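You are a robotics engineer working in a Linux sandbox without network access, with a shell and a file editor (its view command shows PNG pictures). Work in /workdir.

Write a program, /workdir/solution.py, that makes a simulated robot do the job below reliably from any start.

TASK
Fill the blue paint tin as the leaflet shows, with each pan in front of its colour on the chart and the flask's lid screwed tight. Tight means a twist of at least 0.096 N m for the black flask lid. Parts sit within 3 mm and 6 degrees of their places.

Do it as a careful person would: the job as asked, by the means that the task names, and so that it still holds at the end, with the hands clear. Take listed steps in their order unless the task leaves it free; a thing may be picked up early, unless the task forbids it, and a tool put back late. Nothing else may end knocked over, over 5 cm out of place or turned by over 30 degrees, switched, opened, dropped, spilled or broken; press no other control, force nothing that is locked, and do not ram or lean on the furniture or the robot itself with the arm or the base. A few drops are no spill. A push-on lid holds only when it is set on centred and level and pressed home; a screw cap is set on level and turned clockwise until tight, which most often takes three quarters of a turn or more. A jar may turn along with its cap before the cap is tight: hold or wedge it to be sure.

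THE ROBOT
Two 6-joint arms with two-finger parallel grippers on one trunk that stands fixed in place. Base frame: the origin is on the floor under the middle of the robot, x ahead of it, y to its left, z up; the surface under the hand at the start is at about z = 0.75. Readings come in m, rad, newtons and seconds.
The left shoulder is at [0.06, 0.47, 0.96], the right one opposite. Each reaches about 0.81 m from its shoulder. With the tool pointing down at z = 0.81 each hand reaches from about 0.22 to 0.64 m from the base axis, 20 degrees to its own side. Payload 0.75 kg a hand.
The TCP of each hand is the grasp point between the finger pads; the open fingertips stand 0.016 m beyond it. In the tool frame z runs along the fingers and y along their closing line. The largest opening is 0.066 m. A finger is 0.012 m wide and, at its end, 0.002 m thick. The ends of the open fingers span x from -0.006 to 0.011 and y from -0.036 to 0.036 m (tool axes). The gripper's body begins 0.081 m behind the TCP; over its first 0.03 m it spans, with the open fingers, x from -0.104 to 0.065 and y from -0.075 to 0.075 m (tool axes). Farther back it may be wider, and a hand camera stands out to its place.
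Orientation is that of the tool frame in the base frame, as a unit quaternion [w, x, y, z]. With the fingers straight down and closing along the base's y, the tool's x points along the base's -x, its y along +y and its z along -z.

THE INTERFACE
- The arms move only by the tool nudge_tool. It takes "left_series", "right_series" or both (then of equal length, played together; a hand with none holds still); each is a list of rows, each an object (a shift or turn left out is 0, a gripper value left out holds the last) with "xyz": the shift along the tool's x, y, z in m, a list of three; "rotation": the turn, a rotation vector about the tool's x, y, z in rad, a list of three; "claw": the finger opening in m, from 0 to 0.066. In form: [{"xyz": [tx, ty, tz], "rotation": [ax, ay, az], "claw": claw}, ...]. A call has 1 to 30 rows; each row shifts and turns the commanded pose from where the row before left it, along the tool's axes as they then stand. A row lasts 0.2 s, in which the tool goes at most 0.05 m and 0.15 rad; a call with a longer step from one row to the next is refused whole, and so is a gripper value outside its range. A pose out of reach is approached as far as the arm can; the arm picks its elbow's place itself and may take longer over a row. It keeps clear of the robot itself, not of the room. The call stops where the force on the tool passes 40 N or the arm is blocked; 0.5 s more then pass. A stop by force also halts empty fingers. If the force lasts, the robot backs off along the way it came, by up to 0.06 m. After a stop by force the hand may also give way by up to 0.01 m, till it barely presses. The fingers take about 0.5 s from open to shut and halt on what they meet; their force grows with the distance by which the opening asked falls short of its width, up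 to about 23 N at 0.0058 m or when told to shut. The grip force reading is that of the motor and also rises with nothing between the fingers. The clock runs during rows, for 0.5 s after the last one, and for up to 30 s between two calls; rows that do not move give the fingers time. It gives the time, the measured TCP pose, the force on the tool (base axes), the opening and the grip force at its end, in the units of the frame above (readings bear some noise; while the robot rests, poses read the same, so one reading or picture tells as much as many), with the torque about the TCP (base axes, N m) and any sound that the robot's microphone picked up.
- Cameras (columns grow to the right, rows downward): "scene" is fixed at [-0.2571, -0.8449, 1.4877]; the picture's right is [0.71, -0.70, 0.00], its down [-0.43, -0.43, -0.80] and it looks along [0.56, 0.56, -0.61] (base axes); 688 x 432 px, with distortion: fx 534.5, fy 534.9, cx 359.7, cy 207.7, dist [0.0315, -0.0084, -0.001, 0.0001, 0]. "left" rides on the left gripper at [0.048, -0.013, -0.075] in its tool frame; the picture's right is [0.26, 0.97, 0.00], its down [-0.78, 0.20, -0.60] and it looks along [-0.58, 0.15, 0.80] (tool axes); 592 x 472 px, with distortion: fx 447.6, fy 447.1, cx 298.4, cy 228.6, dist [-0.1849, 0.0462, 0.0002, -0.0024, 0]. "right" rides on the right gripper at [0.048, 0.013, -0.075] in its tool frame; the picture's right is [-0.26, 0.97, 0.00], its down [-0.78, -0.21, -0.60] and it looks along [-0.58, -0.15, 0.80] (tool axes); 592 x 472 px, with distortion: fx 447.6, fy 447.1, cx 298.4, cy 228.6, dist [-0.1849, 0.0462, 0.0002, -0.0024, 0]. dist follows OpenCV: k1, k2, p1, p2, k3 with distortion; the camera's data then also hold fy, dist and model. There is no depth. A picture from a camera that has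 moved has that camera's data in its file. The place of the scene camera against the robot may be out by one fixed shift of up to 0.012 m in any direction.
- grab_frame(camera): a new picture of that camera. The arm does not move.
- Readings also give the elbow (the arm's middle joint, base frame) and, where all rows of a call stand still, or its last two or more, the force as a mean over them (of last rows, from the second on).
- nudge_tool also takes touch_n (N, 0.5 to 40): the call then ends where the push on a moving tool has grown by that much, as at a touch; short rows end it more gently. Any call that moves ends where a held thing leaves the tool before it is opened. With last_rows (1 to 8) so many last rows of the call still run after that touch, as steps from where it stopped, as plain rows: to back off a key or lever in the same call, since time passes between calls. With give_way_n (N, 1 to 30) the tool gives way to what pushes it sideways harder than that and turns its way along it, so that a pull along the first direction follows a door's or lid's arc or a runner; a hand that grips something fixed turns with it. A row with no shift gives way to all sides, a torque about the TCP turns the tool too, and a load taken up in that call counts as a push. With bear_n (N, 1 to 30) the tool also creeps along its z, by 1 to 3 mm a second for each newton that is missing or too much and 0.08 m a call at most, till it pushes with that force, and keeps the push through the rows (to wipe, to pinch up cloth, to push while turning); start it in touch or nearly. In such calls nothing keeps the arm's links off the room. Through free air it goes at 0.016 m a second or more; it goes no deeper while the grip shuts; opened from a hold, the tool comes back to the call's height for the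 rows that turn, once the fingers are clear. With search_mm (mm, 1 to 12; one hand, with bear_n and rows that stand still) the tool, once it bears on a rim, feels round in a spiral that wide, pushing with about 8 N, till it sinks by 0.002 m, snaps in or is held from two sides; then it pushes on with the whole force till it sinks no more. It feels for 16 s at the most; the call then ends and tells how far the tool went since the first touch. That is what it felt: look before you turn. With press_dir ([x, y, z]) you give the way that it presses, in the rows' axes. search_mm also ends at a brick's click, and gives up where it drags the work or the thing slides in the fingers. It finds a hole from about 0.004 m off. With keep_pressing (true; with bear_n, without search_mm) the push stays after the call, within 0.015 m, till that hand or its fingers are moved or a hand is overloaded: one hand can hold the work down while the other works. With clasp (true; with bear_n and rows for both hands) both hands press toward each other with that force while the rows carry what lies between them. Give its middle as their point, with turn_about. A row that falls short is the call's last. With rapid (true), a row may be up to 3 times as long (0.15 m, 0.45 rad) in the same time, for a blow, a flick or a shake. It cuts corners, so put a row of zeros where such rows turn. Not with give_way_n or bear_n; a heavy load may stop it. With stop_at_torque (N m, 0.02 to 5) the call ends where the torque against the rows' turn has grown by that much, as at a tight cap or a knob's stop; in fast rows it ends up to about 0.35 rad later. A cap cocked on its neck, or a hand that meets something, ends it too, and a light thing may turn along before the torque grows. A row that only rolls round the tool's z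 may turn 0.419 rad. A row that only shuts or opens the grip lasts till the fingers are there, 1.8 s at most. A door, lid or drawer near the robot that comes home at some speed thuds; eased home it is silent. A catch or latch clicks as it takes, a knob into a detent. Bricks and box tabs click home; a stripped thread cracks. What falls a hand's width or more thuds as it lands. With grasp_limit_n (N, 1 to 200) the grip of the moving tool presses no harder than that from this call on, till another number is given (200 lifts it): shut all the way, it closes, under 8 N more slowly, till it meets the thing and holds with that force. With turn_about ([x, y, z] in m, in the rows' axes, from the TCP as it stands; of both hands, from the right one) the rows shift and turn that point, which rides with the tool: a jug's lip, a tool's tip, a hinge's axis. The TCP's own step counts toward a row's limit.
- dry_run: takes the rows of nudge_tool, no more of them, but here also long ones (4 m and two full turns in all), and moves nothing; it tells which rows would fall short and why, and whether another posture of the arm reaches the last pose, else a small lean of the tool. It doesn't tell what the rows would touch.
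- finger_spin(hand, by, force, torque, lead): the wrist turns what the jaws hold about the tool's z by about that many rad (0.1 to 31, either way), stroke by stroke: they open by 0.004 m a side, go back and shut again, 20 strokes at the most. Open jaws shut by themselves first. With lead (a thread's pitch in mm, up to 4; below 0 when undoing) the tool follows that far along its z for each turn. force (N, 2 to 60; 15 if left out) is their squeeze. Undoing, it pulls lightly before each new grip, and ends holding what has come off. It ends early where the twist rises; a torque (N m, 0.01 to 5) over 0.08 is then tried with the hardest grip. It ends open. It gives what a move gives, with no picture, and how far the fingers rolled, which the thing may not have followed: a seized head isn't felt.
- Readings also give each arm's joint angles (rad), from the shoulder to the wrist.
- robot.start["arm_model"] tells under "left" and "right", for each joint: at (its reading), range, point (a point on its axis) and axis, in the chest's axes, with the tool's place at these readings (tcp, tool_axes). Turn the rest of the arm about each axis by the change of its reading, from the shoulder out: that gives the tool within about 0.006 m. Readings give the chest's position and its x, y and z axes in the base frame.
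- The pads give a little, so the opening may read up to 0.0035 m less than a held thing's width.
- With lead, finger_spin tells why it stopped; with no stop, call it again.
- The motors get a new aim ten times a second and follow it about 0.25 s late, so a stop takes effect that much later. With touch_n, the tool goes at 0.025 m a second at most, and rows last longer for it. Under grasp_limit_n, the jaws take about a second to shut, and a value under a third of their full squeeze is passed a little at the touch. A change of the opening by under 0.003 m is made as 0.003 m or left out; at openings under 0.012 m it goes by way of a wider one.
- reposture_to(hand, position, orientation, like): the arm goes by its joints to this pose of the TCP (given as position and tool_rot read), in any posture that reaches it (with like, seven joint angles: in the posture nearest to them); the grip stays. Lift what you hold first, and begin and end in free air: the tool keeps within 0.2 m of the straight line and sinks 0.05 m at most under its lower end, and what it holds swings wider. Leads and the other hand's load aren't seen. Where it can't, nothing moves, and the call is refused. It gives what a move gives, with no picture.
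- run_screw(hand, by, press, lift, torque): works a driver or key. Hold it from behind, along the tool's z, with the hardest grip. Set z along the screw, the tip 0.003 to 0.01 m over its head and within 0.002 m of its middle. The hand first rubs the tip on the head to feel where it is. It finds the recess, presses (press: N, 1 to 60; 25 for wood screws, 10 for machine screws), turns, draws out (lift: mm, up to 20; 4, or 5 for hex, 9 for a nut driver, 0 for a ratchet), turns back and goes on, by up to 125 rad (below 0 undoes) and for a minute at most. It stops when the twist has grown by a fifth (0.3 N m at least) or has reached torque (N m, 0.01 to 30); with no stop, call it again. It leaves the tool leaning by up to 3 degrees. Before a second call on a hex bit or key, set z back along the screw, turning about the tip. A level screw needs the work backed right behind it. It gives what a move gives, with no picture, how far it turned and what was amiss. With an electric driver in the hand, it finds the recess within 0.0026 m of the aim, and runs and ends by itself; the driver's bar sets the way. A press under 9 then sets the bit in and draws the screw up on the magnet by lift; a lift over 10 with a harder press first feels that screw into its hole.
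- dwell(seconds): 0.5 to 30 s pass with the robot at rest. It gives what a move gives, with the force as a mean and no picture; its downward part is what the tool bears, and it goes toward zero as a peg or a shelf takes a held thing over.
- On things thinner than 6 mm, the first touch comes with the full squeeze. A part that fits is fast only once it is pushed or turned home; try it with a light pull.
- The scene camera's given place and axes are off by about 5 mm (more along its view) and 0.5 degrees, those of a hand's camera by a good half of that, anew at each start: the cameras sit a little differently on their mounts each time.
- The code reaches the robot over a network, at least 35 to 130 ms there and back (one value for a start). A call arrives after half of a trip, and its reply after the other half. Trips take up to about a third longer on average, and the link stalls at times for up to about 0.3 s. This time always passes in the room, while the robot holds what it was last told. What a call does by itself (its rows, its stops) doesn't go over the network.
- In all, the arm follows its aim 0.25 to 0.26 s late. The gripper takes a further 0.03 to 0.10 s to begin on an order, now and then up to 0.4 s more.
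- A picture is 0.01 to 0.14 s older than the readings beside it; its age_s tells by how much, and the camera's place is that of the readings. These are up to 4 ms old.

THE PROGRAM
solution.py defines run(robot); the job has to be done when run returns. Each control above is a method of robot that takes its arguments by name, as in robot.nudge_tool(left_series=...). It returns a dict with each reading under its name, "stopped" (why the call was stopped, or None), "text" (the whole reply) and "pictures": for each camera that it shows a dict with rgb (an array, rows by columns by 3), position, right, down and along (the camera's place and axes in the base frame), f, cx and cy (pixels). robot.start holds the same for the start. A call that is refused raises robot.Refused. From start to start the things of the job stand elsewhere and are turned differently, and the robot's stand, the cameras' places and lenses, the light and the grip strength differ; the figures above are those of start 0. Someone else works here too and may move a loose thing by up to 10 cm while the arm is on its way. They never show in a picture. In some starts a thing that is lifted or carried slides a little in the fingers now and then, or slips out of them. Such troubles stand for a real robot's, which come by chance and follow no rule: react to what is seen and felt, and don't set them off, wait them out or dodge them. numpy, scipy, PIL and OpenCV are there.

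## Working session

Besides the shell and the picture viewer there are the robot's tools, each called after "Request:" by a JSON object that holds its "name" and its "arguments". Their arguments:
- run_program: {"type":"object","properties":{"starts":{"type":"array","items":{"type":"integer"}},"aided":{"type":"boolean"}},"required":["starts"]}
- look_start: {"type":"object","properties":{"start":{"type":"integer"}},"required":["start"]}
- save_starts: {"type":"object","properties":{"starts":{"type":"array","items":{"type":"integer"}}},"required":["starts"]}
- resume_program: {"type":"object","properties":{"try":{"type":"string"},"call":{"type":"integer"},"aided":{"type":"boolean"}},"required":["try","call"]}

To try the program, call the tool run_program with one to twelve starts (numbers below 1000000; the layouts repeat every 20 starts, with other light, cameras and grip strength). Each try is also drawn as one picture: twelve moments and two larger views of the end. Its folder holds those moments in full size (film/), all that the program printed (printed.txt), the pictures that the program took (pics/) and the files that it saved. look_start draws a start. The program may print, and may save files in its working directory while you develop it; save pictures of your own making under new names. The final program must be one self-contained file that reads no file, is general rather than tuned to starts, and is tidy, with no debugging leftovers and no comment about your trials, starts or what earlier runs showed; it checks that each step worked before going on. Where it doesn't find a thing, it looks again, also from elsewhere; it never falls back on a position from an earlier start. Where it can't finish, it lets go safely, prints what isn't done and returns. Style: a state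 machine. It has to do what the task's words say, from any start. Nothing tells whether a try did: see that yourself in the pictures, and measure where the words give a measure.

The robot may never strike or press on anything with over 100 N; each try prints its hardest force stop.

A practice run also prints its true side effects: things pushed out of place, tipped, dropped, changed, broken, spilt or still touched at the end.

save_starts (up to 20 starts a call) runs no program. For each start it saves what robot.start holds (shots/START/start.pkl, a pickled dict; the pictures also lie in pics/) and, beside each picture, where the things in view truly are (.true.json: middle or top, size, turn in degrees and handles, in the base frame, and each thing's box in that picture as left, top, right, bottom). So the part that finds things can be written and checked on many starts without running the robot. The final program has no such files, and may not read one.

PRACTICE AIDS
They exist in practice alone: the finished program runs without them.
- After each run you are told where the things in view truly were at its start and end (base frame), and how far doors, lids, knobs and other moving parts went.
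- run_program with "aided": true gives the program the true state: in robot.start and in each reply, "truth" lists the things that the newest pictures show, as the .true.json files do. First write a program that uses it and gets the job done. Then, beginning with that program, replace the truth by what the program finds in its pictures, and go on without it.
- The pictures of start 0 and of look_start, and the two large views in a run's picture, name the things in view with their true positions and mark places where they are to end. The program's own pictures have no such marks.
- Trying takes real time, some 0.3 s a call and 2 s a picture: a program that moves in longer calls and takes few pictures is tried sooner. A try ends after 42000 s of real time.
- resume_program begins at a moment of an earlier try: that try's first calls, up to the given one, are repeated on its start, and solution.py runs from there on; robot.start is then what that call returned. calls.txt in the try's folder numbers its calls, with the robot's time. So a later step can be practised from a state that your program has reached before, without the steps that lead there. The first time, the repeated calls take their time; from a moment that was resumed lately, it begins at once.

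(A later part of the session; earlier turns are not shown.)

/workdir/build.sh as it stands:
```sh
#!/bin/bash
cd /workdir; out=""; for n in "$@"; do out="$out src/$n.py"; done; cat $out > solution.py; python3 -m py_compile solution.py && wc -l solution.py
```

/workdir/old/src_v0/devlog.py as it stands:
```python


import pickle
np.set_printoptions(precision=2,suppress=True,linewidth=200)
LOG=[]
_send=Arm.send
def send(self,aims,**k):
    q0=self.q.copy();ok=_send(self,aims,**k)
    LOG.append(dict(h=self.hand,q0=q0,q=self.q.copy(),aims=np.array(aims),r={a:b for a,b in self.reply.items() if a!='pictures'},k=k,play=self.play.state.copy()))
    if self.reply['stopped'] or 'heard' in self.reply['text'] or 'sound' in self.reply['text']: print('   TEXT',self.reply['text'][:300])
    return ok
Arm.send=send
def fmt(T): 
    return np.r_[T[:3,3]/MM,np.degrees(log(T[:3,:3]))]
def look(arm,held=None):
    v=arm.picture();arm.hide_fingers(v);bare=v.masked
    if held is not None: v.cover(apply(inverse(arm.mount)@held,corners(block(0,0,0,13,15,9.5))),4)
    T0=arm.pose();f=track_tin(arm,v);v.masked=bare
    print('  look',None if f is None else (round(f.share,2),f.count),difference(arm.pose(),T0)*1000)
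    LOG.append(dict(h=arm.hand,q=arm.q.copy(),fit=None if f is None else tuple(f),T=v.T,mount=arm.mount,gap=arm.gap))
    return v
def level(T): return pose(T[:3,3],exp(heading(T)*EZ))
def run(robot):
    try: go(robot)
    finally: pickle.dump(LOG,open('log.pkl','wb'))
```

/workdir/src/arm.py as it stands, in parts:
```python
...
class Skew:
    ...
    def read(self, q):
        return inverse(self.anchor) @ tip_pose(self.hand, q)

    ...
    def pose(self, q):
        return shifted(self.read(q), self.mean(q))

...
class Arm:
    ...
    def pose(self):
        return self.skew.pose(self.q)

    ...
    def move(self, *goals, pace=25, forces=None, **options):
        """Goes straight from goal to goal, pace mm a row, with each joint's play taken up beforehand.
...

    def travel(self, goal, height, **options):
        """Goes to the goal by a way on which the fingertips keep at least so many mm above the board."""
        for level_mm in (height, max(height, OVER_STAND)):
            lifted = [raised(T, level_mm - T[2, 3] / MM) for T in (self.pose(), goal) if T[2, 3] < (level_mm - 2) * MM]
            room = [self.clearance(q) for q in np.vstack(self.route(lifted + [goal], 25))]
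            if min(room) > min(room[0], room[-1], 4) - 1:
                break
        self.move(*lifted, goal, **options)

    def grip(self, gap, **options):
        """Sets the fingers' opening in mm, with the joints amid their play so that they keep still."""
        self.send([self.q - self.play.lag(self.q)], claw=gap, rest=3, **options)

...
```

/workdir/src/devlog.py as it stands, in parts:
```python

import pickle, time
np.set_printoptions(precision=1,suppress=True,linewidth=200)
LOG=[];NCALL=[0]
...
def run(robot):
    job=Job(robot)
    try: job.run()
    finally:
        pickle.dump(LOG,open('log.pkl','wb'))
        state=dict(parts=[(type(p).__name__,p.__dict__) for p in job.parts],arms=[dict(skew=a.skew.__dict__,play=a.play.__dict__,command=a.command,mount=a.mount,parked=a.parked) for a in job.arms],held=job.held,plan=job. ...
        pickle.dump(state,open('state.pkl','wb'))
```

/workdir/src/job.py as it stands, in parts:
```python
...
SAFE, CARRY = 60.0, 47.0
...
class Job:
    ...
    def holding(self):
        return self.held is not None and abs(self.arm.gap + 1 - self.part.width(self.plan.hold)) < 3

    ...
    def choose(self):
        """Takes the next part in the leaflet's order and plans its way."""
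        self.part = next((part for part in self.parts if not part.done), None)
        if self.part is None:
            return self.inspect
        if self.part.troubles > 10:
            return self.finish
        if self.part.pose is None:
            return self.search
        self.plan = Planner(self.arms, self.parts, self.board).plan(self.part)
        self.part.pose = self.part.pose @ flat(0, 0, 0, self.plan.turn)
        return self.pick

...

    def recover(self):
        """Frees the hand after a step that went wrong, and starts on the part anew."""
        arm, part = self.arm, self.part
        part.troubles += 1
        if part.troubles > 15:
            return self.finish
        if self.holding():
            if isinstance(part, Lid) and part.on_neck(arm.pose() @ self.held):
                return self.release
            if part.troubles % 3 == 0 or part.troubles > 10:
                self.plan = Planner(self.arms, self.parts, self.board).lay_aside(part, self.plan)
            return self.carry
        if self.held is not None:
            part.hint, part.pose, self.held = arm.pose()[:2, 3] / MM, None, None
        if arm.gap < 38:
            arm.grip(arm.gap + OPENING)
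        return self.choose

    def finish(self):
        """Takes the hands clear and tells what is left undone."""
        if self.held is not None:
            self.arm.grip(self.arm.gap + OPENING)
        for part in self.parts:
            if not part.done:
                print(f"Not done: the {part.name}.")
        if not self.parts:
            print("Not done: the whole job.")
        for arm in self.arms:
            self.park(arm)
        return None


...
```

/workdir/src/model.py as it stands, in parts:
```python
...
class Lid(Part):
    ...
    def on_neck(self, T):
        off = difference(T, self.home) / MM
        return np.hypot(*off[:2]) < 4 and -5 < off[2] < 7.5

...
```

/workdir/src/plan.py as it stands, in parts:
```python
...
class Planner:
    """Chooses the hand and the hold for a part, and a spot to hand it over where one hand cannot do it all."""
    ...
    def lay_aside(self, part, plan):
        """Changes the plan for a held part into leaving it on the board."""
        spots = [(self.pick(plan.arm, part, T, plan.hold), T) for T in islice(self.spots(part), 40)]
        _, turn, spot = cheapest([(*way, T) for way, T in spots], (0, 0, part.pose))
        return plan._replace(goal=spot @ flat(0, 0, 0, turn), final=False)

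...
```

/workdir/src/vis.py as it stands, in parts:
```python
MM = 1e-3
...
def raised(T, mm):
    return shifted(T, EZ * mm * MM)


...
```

View /workdir/v/a.png

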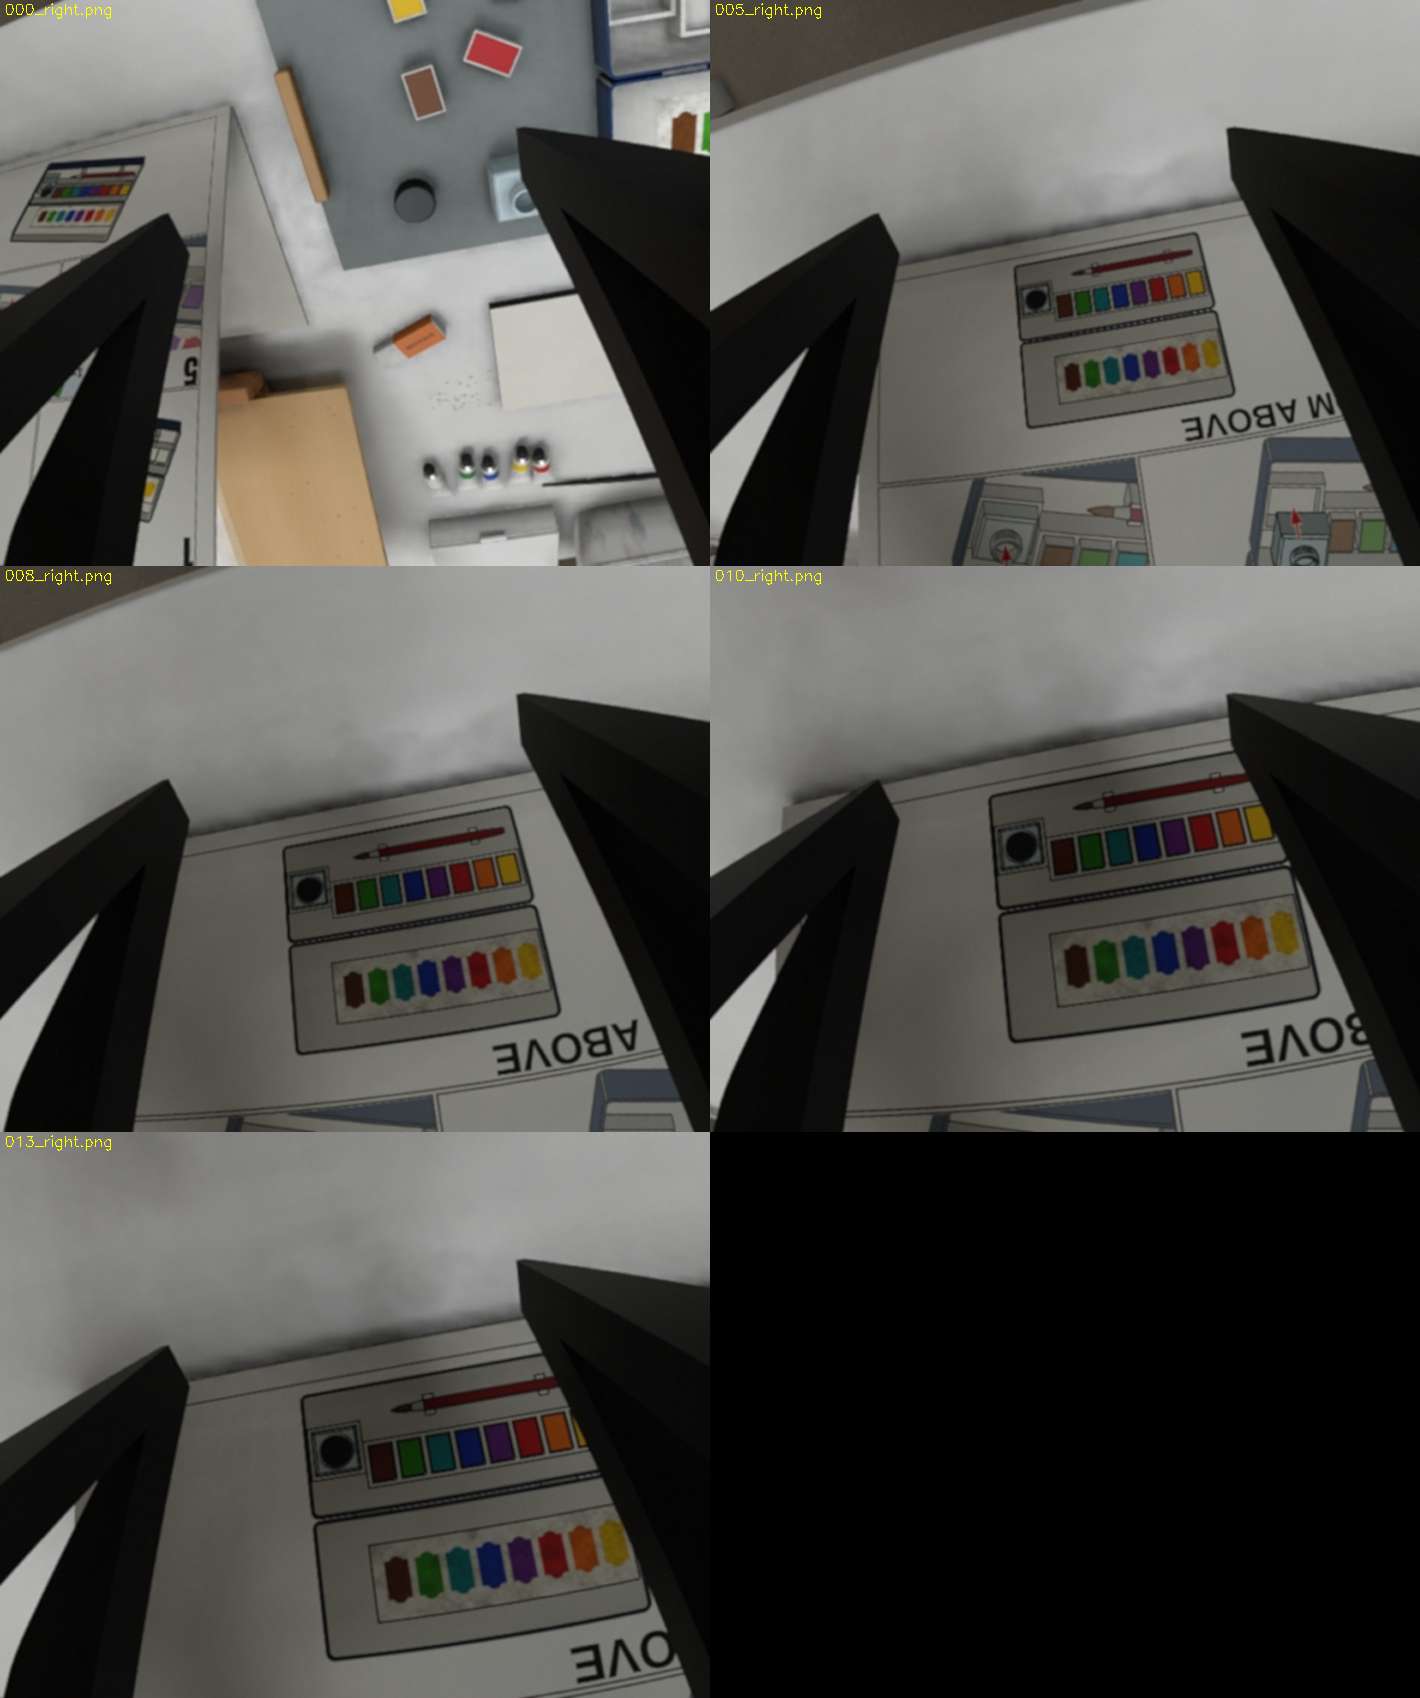

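```bash
cd /workdir && cat > t11.py <<'E'
import json,cv2,numpy as np
f='runs/020_start17/pics/008_right'
j=json.load(open(f+'.json'));im=cv2.imread(f+'.png')
K=np.array([[j['f'],0,j['cx']],[0,j['fy'],j['cy']],[0,0,1]]);D=np.array(j['dist'])
K2=K.copy();K2[:2]*=4
m=cv2.initUndistortRectifyMap(K,D,None,K2,(592*4,472*4),cv2.CV_32FC1);u=cv2.remap(im,*m,cv2.INTER_CUBIC)
def und(p): return cv2.undistortPoints(np.array(p,float).reshape(-1,1,2),K,D,P=K2).reshape(-1,2)
# pans & swatches (montage px /1.2)
pans=np.array([(509,869),(485,874),(461,878),(438,882),(414,886),(390,890),(367,894),(344,898)],float)
sw=np.array([(530,961),(504,965),(479,970),(454,974),(429,978),(403,982),(378,986),(353,990)],float)
P=und((np.vstack([pans,sw])-[0,566])/1.2)
ys=100-22.6*np.arange(8)
Q=np.vstack([np.c_[ys,np.full(8,15)],np.c_[ys,np.full(8,104)]])
S=5;Qp=(Q+[130,60])*S
H,_=cv2.findHomography(P,Qp)
r=cv2.warpPerspective(u,H,(260*S,230*S),flags=cv2.INTER_CUBIC)
r=np.clip(r*2.2,0,255).astype(np.uint8)
for y in (-15.1,74.8,104.85,-45.15,29.85-48.6,100,100-22.6*7,117,-117): cv2.line(r,(int((y+130)*S),0),(int((y+130)*S),130),(0,255,0),1);cv2.line(r,(int((y+130)*S),215),(int((y+130)*S),290),(0,255,0),1)
cv2.imwrite('v/a.png',r[:620])
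E
python3 t11.py
```

```text
(no output)
```

View /workdir/v/a.png

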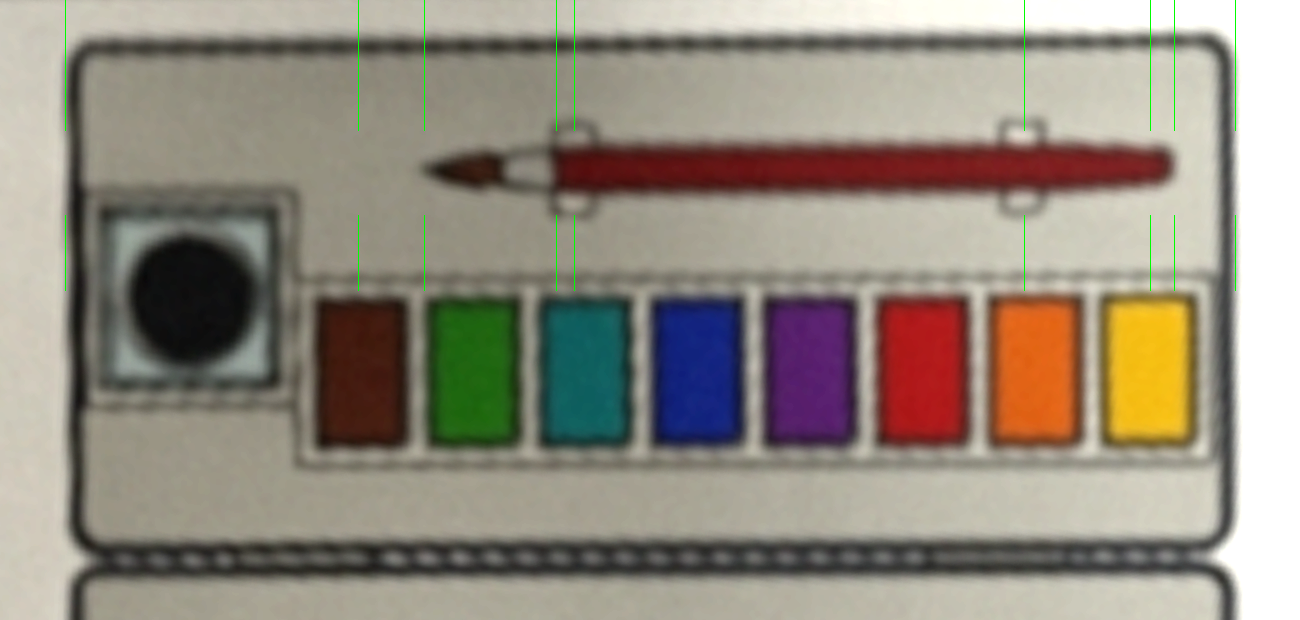

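```bash
cd /workdir && python3 - <<'E'
import re
s=open('src/job.py').read()
s=s.replace('''        self.part = next((part for part in self.parts if not part.done), None)
        if self.part is None:
            return self.inspect''','''        self.part, self.plan = next((part for part in self.parts if not part.done), None), None
        if self.part is None:
            return self.inspect''')
old=s[s.index('    def recover(self):'):s.index('    def finish(self):')]
new='''    def recover(self):
        """Frees the hand after a step that went wrong, and starts on the part anew."""
        arm, part = self.arm, self.part
        part.troubles += 1
        if part.troubles > 15:
            return self.finish
        if self.plan:
            part.failed.append(self.plan)
        if self.holding():
            if isinstance(part, Lid) and part.on_neck(arm.pose() @ self.held):
                return self.release
            if part.troubles % 3 == 0 or part.troubles > 10:
                self.plan = Planner(self.arms, self.parts, self.board).lay_aside(part, self.plan)
            arm.rise(CARRY)
            return self.carry
        if self.held is not None:
            part.hint, part.pose, self.held = arm.pose()[:2, 3] / MM, None, None
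        if arm.gap < 38:
            arm.grip(arm.gap + OPENING)
        arm.rise(CARRY)
        return self.choose

'''
s=s.replace(old,new)
open('src/job.py','w').write(s)
s=open('src/arm.py').read()
s=s.replace('''    def travel(self, goal''','''    def rise(self, height):
        """Lifts the fingertips straight up to so many mm above the board."""
        here = self.pose()
        if here[2, 3] < (height - 2) * MM:
            self.move(raised(here, height - here[2, 3] / MM), pace=10)

    def travel(self, goal''')
open('src/arm.py','w').write(s)
s=open('src/devlog.py').read()
s=s.replace("import pickle, time\n","""import pickle, time, builtins, traceback
TRACE=open('trace.txt','w')
def print(*a):
    builtins.print(*a,file=TRACE,flush=True)
    if isinstance(a[0],str) and a[0].startswith(('Trouble','Not done','The ','   TEXT')): builtins.print(*a)
""")
open('src/devlog.py','w').write(s)
E
./build.sh kin vis model arm find plan job devlog
```

```text
1657 solution.py
```

Request:
{"name": "run_program", "arguments": {"starts": [6,7,8,11]}}

```text
start 6: the program crashed; ended at 647 s after 367 calls; force stops 0; side effects: none; picture: runs/021_start6/film.png
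truly, at the start (base frame, m): yellow paint pan middle [0.233, -0.075, 0.762], turned -85.0 degrees; orange paint pan middle [0.293, 0.315, 0.762], turned -97.0 degrees; red paint pan middle [0.309, -0.008, 0.762], turned 20.0 degrees; purple paint pan middle [0.252, 0.359, 0.762], turned -176.0 degrees; blue paint pan middle [0.233, -0.015, 0.762], turned -94.0 degrees; teal paint pan middle [0.293, 0.375, 0.762], turned -82.0 degrees; green paint pan middle [0.233, 0.315, 0.762], turned -92.0 degrees; brown paint pan middle [0.308, -0.093, 0.762], turned 153.0 degrees; red travel brush middle [0.367, 0.358, 0.77], turned -34.0 degrees; square water flask middle [0.367, -0.025, 0.774], turned -90.0 degrees; black flask lid middle [0.367, -0.095, 0.763], turned -90.0 degrees; eraser middle [0.5, -0.125, 0.756], turned -65.0 degrees; paint tin lid middle [0.356, 0.15, 0.762], turned to 180.0 degrees (shut 0.0, open 180.0); watercolour block middle [0.54, 0.035, 0.754], turned -90.0 degrees; paint parts board middle [0.305, 0.15, 0.761], turned -90.0 degrees; blue paint tin middle [0.252, 0.15, 0.769], turned -90.0 degrees
truly, at the end (base frame, m): yellow paint pan middle [0.266, 0.249, 0.779], turned -91.0 degrees; orange paint pan middle [0.266, 0.227, 0.779], turned 90.0 degrees; red paint pan middle [0.266, 0.204, 0.779], turned -90.0 degrees; purple paint pan middle [0.266, 0.181, 0.779], turned 90.0 degrees; blue paint pan middle [0.267, 0.159, 0.779], turned 90.0 degrees; teal paint pan middle [0.266, 0.136, 0.779], turned -90.0 degrees; green paint pan middle [0.266, 0.114, 0.779], turned -90.0 degrees; brown paint pan middle [0.266, 0.091, 0.779], turned 90.0 degrees; red travel brush middle [0.227, 0.178, 0.78], turned -179.0 degrees; square water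 flask middle [0.251, 0.056, 0.778], turned -1.0 degrees; black flask lid middle [0.251, 0.056, 0.794], turned 101.0 degrees; paint tin leaflet middle [0.354, -0.415, 0.883], turned -82.0 degrees; blue paint tin middle [0.251, 0.149, 0.769], turned -90.0 degrees; paint tin lid middle [0.355, 0.149, 0.762], turned to 180.0 degrees (shut 0.0, open 180.0); paint parts board middle [0.305, 0.15, 0.761], turned -90.0 degrees; creature sketch middle [0.584, -0.473, 0.835], its own corners [[0.501, -0.354, 0.797], [0.501, -0.592, 0.796], [0.667, -0.591, 0.874], [0.667, -0.354, 0.874]], 93% lying open
truly, parts that move: paint tin lid turns from 0 (shut) to 180 (open) degrees: 180 at the start, 180 to 180 on the way, 180 at the end
Trouble: the brown pan is not where it was
Trouble: the tin was not seen where it had been
Trouble: the tin was not seen where it had been
Trouble: the tin was not seen where it had been
Traceback (most recent call last):
  File "solution.py", line 1657, in run
    pickle.dump(state,open('state.pkl','wb'))
    ~~~~~~~~~~~^^^^^^^^^^^^^^^^^^^^^^^^^^^^^^
_pickle.PicklingError: Can't pickle <class '<run_path>.Plan'>: import of module '<run_path>' failed

start 7: the program crashed; ended at 542 s after 334 calls; force stops 0; side effects: none; picture: runs/021_start7/film.png
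truly, at the start (base frame, m): yellow paint pan middle [0.336, -0.141, 0.762], turned 139.0 degrees; orange paint pan middle [0.393, 0.265, 0.762], turned -97.0 degrees; red paint pan middle [0.393, -0.065, 0.762], turned -87.0 degrees; purple paint pan middle [0.333, 0.325, 0.762], turned -90.0 degrees; blue paint pan middle [0.333, -0.065, 0.762], turned -94.0 degrees; teal paint pan middle [0.393, 0.325, 0.762], turned -82.0 degrees; green paint pan middle [0.325, 0.257, 0.762], turned -43.0 degrees; brown paint pan middle [0.393, -0.125, 0.762], turned -84.0 degrees; red travel brush middle [0.467, 0.308, 0.77], turned -33.0 degrees; square water flask middle [0.467, -0.075, 0.774], turned -90.0 degrees; black flask lid middle [0.478, -0.132, 0.763], turned -12.0 degrees; blue paint tin middle [0.352, 0.1, 0.769], turned -90.0 degrees; paint parts board middle [0.405, 0.1, 0.761], turned -90.0 degrees; paint tin lid middle [0.456, 0.1, 0.762], turned to 180.0 degrees (shut 0.0, open 180.0); paint rag middle [0.633, 0.172, 0.759], its own corners [[0.712, 0.228, 0.754], [0.726, 0.144, 0.753], [0.574, 0.077, 0.753], [0.549, 0.241, 0.754]], 80% lying open
truly, at the end (base frame, m): yellow paint pan middle [0.365, 0.202, 0.779], turned 90.0 degrees; orange paint pan middle [0.365, 0.179, 0.779], turned 90.0 degrees; red paint pan middle [0.365, 0.157, 0.779], turned -90.0 degrees; purple paint pan middle [0.365, 0.134, 0.779], turned -90.0 degrees; blue paint pan middle [0.365, 0.111, 0.779], turned -90.0 degrees; teal paint pan middle [0.365, 0.089, 0.779], turned -90.0 degrees; green paint pan middle [0.365, 0.066, 0.779], turned -90.0 degrees; brown paint pan middle [0.365, 0.043, 0.779], turned -90.0 degrees; red travel brush middle [0.325, 0.131, 0.78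], turned -179.0 degrees; square water flask middle [0.349, 0.009, 0.778], turned -1.0 degrees; black flask lid middle [0.349, 0.009, 0.794], turned -13.0 degrees; paint tin leaflet middle [0.435, -0.487, 0.883], turned -86.0 degrees
truly, parts that move: paint tin lid turns from 0 (shut) to 180 (open) degrees: 180 at the start, 180 to 180 on the way, 180 at the end
Trouble: the flask is not where it was
Trouble: the flask is not where it was
Traceback (most recent call last):
  File "solution.py", line 1657, in run
    pickle.dump(state,open('state.pkl','wb'))
    ~~~~~~~~~~~^^^^^^^^^^^^^^^^^^^^^^^^^^^^^^
_pickle.PicklingError: Can't pickle <class '<run_path>.Plan'>: import of module '<run_path>' failed

start 8: the program ran to its end; ended at 617 s after 365 calls; force stops 0; side effects: none; picture: runs/021_start8/film.png
truly, at the start (base frame, m): yellow paint pan middle [0.233, -0.175, 0.762], turned -85.0 degrees; orange paint pan middle [0.299, 0.206, 0.762], turned 120.0 degrees; red paint pan middle [0.31, -0.106, 0.762], turned -86.0 degrees; purple paint pan middle [0.233, 0.275, 0.762], turned -90.0 degrees; blue paint pan middle [0.233, -0.115, 0.762], turned -94.0 degrees; teal paint pan middle [0.293, 0.275, 0.762], turned -82.0 degrees; green paint pan middle [0.233, 0.215, 0.762], turned -92.0 degrees; brown paint pan middle [0.293, -0.175, 0.762], turned -84.0 degrees; red travel brush middle [0.367, 0.258, 0.77], turned -34.0 degrees; square water flask middle [0.367, -0.125, 0.774], turned -90.0 degrees; black flask lid middle [0.381, -0.183, 0.763], turned -62.0 degrees; eraser middle [0.5, -0.225, 0.756], turned -65.0 degrees; blue paint tin middle [0.252, 0.05, 0.769], turned -90.0 degrees; paint tin lid middle [0.356, 0.05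, 0.762], turned to 180.0 degrees (shut 0.0, open 180.0); paint parts board middle [0.305, 0.05, 0.761], turned -90.0 degrees; watercolour block middle [0.54, -0.065, 0.754], turned -90.0 degrees
truly, at the end (base frame, m): yellow paint pan middle [0.266, 0.151, 0.779], turned -90.0 degrees; orange paint pan middle [0.266, 0.128, 0.779], turned 90.0 degrees; red paint pan middle [0.266, 0.106, 0.779], turned -90.0 degrees; purple paint pan middle [0.266, 0.083, 0.779], turned 90.0 degrees; blue paint pan middle [0.267, 0.061, 0.779], turned 90.0 degrees; teal paint pan middle [0.266, 0.038, 0.779], turned -90.0 degrees; green paint pan middle [0.266, 0.015, 0.779], turned 90.0 degrees; brown paint pan middle [0.267, -0.007, 0.779], turned -90.0 degrees; red travel brush middle [0.226, 0.082, 0.78], turned -176.0 degrees; square water flask middle [0.252, -0.042, 0.778], turned -1.0 degrees; black flask lid middle [0.252, -0.042, 0.794], turned -63.0 degrees; paint tin leaflet middle [0.364, -0.519, 0.883], turned -96.0 degrees; eraser middle [0.5, -0.225, 0.756], turned -65.0 degrees
truly, parts that move: paint tin lid turns from 0 (shut) to 180 (open) degrees: 180 at the start, 180 to 180 on the way, 180 at the end

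start 11: the program ran to its end; ended at 577 s after 360 calls; force stops 0; side effects: none; picture: runs/021_start11/film.png
truly, at the start (base frame, m): yellow paint pan middle [0.233, -0.075, 0.762], turned -85.0 degrees; orange paint pan middle [0.293, 0.315, 0.762], turned -97.0 degrees; red paint pan middle [0.293, -0.015, 0.762], turned -87.0 degrees; purple paint pan middle [0.233, 0.375, 0.762], turned -90.0 degrees; blue paint pan middle [0.233, -0.015, 0.762], turned -94.0 degrees; teal paint pan middle [0.293, 0.375, 0.762], turned -82.0 degrees; green paint pan middle [0.233, 0.315, 0.762], turned -92.0 degrees; brown paint pan middle [0.275, -0.061, 0.762], turned 164.0 degrees; red travel brush middle [0.367, 0.358, 0.77], turned -32.0 degrees; square water flask middle [0.367, -0.025, 0.774], turned -90.0 degrees; black flask lid middle [0.364, -0.082, 0.763], turned -104.0 degrees; paint rag middle [0.533, 0.222, 0.759], its own corners [[0.612, 0.278, 0.754], [0.626, 0.194, 0.753], [0.474, 0.127, 0.753], [0.449, 0.291, 0.754]], 80% lying open; paint tin lid middle [0.356, 0.15, 0.762], turned to 180.0 degrees (shut 0.0, open 180.0); ruler middle [0.62, 0.425, 0.751], turned -2.0 degrees; paint parts board middle [0.305, 0.15, 0.761], turned -90.0 degrees; blue paint tin middle [0.252, 0.15, 0.769], turned -90.0 degrees
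truly, at the end (base frame, m): yellow paint pan middle [0.266, 0.251, 0.779], turned -90.0 degrees; orange paint pan middle [0.266, 0.228, 0.779], turned 90.0 degrees; red paint pan middle [0.266, 0.205, 0.779], turned -90.0 degrees; purple paint pan middle [0.266, 0.183, 0.779], turned -90.0 degrees; blue paint pan middle [0.266, 0.16, 0.779], turned 90.0 degrees; teal paint pan middle [0.266, 0.138, 0.779], turned -90.0 degrees; green paint pan middle [0.266, 0.115, 0.779], turned -90.0 degrees; brown paint pan middle [0.265, 0.092, 0.779], turned 90.0 degrees; red travel brush middle [0.225, 0.181, 0.78], turned -179.0 degrees; square water flask middle [0.25, 0.058, 0.778], turned -1.0 degrees; black flask lid middle [0.25, 0.058, 0.794], turned -105.0 degrees; paint tin leaflet middle [0.344, -0.419, 0.883], turned -82.0 degrees; blue paint tin middle [0.251, 0.15, 0.769], turned -90.0 degrees; paint tin lid middle [0.355, 0.15, 0.762], turned to 180.0 degrees (shut 0.0, open 180.0); paint parts board middle [0.305, 0.15, 0.761], turned -90.0 degrees; creature sketch middle [0.584, -0.473, 0.835], its own corners [[0.501, -0.354, 0.797], [0.501, -0.592, 0.796], [0.667, -0.592, 0.874], [0.667, -0.354, 0.874]], 93% lying open
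truly, parts that move: paint tin lid turns from 0 (shut) to 180 (open) degrees: 180 at the start, 180 to 180 on the way, 180 at the end
```

```bash
cd /workdir && python3 - <<'E'
s=open('src/devlog.py').read()
s=s.replace("(type(p).__name__,p.__dict__) for p in job.parts","(type(p).__name__,{**p.__dict__,'failed':[]}) for p in job.parts")
open('src/devlog.py','w').write(s)
E
grep -n -B22 -A6 "Trouble: the tin" runs/021_start6/trace.txt | head -150
```

```text
358-     move 1.5 [ 1.   0.7  1.5  6.6 -2.2 -3.3] q3 1.16
359-   look 80 right True [0.2 0.2 0.1 0.5 0.3 0.4] t 395.5
360-     fit flask 0.72 [ -0.2 -93.   13.5   3.5  -3.1  -0. ]
361-     fit flask 0.73 [ -0.2 -93.   13.5   3.5  -3.1  -0. ]
362-LOWER flask
363-     move 2 [-0.4 -0.5  0.2  1.7  0.9  0.2] q3 1.03
364-RELEASE flask
365-   look 81 right True [0.  0.3 0.7 1.7 0.  0.8] t 401.0
366-     fit flask 0.7 [ -0.1 -92.8   4.3  -0.3  -0.3  -0.3]
367-PLAN flask lid right cost 0.2 tilt 0 final
368-PICK flask lid
369-   look 82 right True [ 1.6 -1.2  0.3  1.3 -1.3 -0.3] t 404.5
370-     fit flask lid 0.96 [ 116.4 -247.7    0.8    0.    -0.4    0. ]
371-     seen [('flask lid', [116, -248, 1])]
372-     move 10 [ 0.3  0.   0.4  1.1 -5.1 -0.1] q3 1.48
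373-   look 83 right True [-0.1 -0.1 -0.2 -0.7 -0.1  1.1] t 406.4
374-     fit flask lid 0.98 [ 116.7 -247.4   -0.     0.2   -0.2    0. ]
375-     move 10 [ 0.3  0.2  0.3  0.1 -3.9  2.4] q3 1.48
376-     gap 27.0 held [ 0.   0.9 -0.4  0.3 -0.   0. ]
377-CARRY flask lid
378-   look 84 right False [0. 0. 0. 0. 0. 0.] t 414.8
379-   look 85 right True [ 1.   0.8  0.2  3.  -1.9  0.7] t 422.9
380:Trouble: the tin was not seen where it had been
381-RECOVER flask lid
382-CARRY flask lid
383-   look 86 right False [0. 0. 0. 0. 0. 0.] t 429.9
384-   look 87 right True [-0.  -0.1 -0.1 -0.8  0.5  0.6] t 438.0
385:Trouble: the tin was not seen where it had been
386-RECOVER flask lid
387-CARRY flask lid
388-   look 88 right True [-0.2 -0.4  0.6 -1.6 -0.3  1.6] t 445.0
389-     fit flask lid 0.0 None
390-     fit flask lid 0.93 [  1.4 -93.1  48.6  -0.4  -0.5 104.9]
391-CAP flask lid
392-     move 8 [ 0.5  2.3  1.8 11.7 -5.2 -3.2] q3 0.96
393-     move 8 [-0.2  0.6  0.7  1.9 -1.  -3.3] q3 0.96
394-   look 89 right False [0. 0. 0. 0. 0. 0.] t 447.8
395-   look 90 right True [ 0.   0.   0.  -0.1 -0.3  0.1] t 455.9
396:Trouble: the tin was not seen where it had been
397-RECOVER flask lid
398-CARRY flask lid
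399-   look 91 right False [0. 0. 0. 0. 0. 0.] t 460.9
400-     fit flask lid 0.93 [ -36.8 -151.3   52.7   -0.2    0.2  -90. ]
401-     fit flask lid 0.93 [ -36.8 -151.3   52.7   -0.3    0.4  -90. ]
402-SET_DOWN flask lid
```

```bash
cd /workdir && grep -n -B14 -A22 "Trouble: the flask" runs/021_start7/trace.txt | head -120; echo; echo =======; grep -n -A45 "PLAN brush" runs/021_start8/trace.txt | head -90
```

```text
276-     move 2 [ 0.1 -0.6  1.4 -2.4 -1.3 -2.5] q3 1.72
277-   look 63 left True [-0.1  0.2 -0.1  0.1  0.1 -0. ] t 281.4
278-     fit brush 1.0 [-25.   29.7  25.4  -0.1  -0.1  -0.1]
279-     fit brush 1.0 [-25.   29.9  25.6  -0.2  -0.1  -0.2]
280-RELEASE brush
281-   look 64 left True [ 0.1  0.2 -0.2  0.1  0.1  0.6] t 285.7
282-     fit brush 1.0 [-24.7  27.6  23.1   0.3  -0.   -0.1]
283-     fit brush 1.0 [-24.9  28.7  24.5   0.   -0.   -0.1]
284-PLAN flask left cost 56.0 tilt 0 final
285-PICK flask
286-   look 65 left True [0.2 0.2 0.1 0.4 0.5 0.7] t 288.6
287-     fit flask 0.0 None
288-     seen []
289-     seen []
290:Trouble: the flask is not where it was
291-RECOVER flask
292-SEARCH flask
293-   look 66 left True [ 0.7 -0.   0.2  0.5 -0.3  1. ] t 292.2
294-     seen []
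295-   look 67 left True [ 0.   0.3 -0.2  1.   0.3  0.1] t 294.3
296-     seen []
297-   look 68 left True [ 0.2  0.3 -0.1  0.5  1.1  0.3] t 296.8
298-     seen [('flask', [204, 84, 14])]
299-PLAN flask left cost 0.8 tilt 10 final
300-PICK flask
301-   look 69 left False [0. 0. 0. 0. 0. 0.] t 301.0
302-     fit flask 0.0 None
303-     seen []
304-     seen []
305:Trouble: the flask is not where it was
306-RECOVER flask
307-SEARCH flask
308-   look 70 left False [0. 0. 0. 0. 0. 0.] t 304.4
309-     seen []
310-   look 71 left True [ 0.4  0.1  0.2 -0.3 -0.8 -1.3] t 306.8
311-     seen []
312-   look 72 left True [ 0.1 -0.3  0.1 -0.9  0.4  0.6] t 309.3
313-     seen []
314-   look 73 left True [-0.   0.  -0.2  0.2  0.6  0.6] t 312.4
315-     seen []
316-   look 74 right True [ 1.4  0.  -0.7 -0.8 -2.1  0.2] t 323.2
317-     seen [('flask lid', [129, -233, -1])]
318-   look 75 left False [0. 0. 0. 0. 0. 0.] t 334.1
319-     seen []
320-   look 76 left True [-0.1 -0.2  0.  -0.5  0.2 -0. ] t 337.3
321-     seen []
322-   look 77 left True [ 0.   0.2  0.2  0.3 -0.4 -0.4] t 339.9
323-     seen []
324-   look 78 left True [ 0.1  0.3 -0.1  0.   0.4  0.1] t 343.1
325-     seen []
326-   look 79 right True [ 0.3 -1.6  0.2 -3.9  0.5 -1.3] t 353.3
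327-     seen [('flask', [118, -177, 1])]

=======
341:PLAN brush left cost 4.0 tilt 17 final
342-PICK brush
343-   look 77 left True [-0.6 -1.2 -0.6 -3.5 -0.3 -3.5] t 397.2
344-     fit brush 1.0 [117.  208.9  15.9   0.6  -0.   -0.3]
345-     fit brush 1.0 [116.9 208.3  14.6   0.   -0.   -0.3]
346-     seen [('brush', [117, 209, 16])]
347-     move 10 [ 0.3  0.1 -0.2 -1.3  2.  -3.3] q3 1.72
348-   look 78 left True [-0.  -0.  -0.1 -1.   0.5  0.9] t 399.3
349-     fit brush 1.0 [116.9 208.7  15.5   0.9   0.   -0.3]
350-     fit brush 1.0 [116.8 208.6  14.7   0.    0.   -0.1]
351-     move 10 [ 0.2  0.5  0.6 -0.1  0.6  0.7] q3 1.73
352-     gap 8.1 held [-0.2 -0.5 -0.8 -0.   0.   0. ]
353-CARRY brush
354-   look 79 left True [-0.   1.5 -0.2  3.2  1.1  1.6] t 406.5
355-     fit brush 0.95 [-25.9  32.7  42.8   0.3   0.2  -0.1]
356-     fit brush 1.0 [-25.9  32.3  42.9   0.9   0.2  -0.1]
357-LAY_IN brush
358-     move 8 [ 0.3 -1.3  0.4 -4.  -0.5 -4. ] q3 1.59
359-     move 8 [ 0.4 -1.4  0.3 -2.9 -1.3 -0.3] q3 1.59
360-     move 8 [-0.3 -0.5 -0.   0.1  1.  -2.2] q3 1.59
361-   look 80 left True [ 0.1 -0.   0.  -0.   0.2  0.9] t 410.8
362-     fit brush 0.98 [-25.2  29.4  32.5   0.1   0.1  -0.1]
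363-     fit brush 1.0 [-25.2  28.9  32.7   0.8   0.1  -0.2]
364-     move 2 [-0.2  1.6  1.2  5.5  3.9 -3.6] q3 1.60
365-   look 81 left True [-0.  -0.1 -0.2  0.1 -0.2  0.1] t 413.1
366-     fit brush 1.0 [-25.3  31.1  25.1   0.4   0.2  -0.2]
367-     fit brush 0.98 [-25.3  30.6  25.2   1.1   0.2  -0.3]
368-RELEASE brush
369-   look 82 left True [ 0.   0.1 -0.1  0.6 -0.3 -1.2] t 417.6
370-     fit brush 1.0 [-25.3  30.6  24.4   0.3  -0.   -0. ]
371-     fit brush 1.0 [-25.2  30.9  24.5   0.   -0.    0. ]
372-PLAN flask right cost 0.1 tilt 0 final
373-PICK flask
374-   look 83 right False [0. 0. 0. 0. 0. 0.] t 429.9
375-     fit flask 0.99 [ 115.6 -174.7    0.8    0.4   -0.3  -90.4]
376-     seen [('flask', [116, -175, 1]), ('flask lid', [129, -232, 0])]
377-     move 10 [ 1.   0.3  0.5  2.3 -3.2 -3.2] q3 1.59
378-   look 84 right False [0. 0. 0. 0. 0. 0.] t 431.9
379-     fit flask 0.98 [ 115.7 -174.6    0.6    0.4   -0.4  -90.4]
380-     move 10 [ 0.6 -0.1  0.5  2.4 -2.3 -4. ] q3 1.60
381-     gap 35.2 held [-0.  -0.2 -0.6 -0.   0.   0. ]
382-CARRY flask
383-   look 85 right True [ 0.1 -0.2  0.4  0.8 -0.3  0.5] t 440.1
384-     fit flask 0.78 [  1.2 -90.1  40.    4.4  -3.9  -0.1]
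385-     fit flask 0.76 [  1.2 -90.1  40.    4.5  -3.9  -0.1]
386-INSERT flask
```

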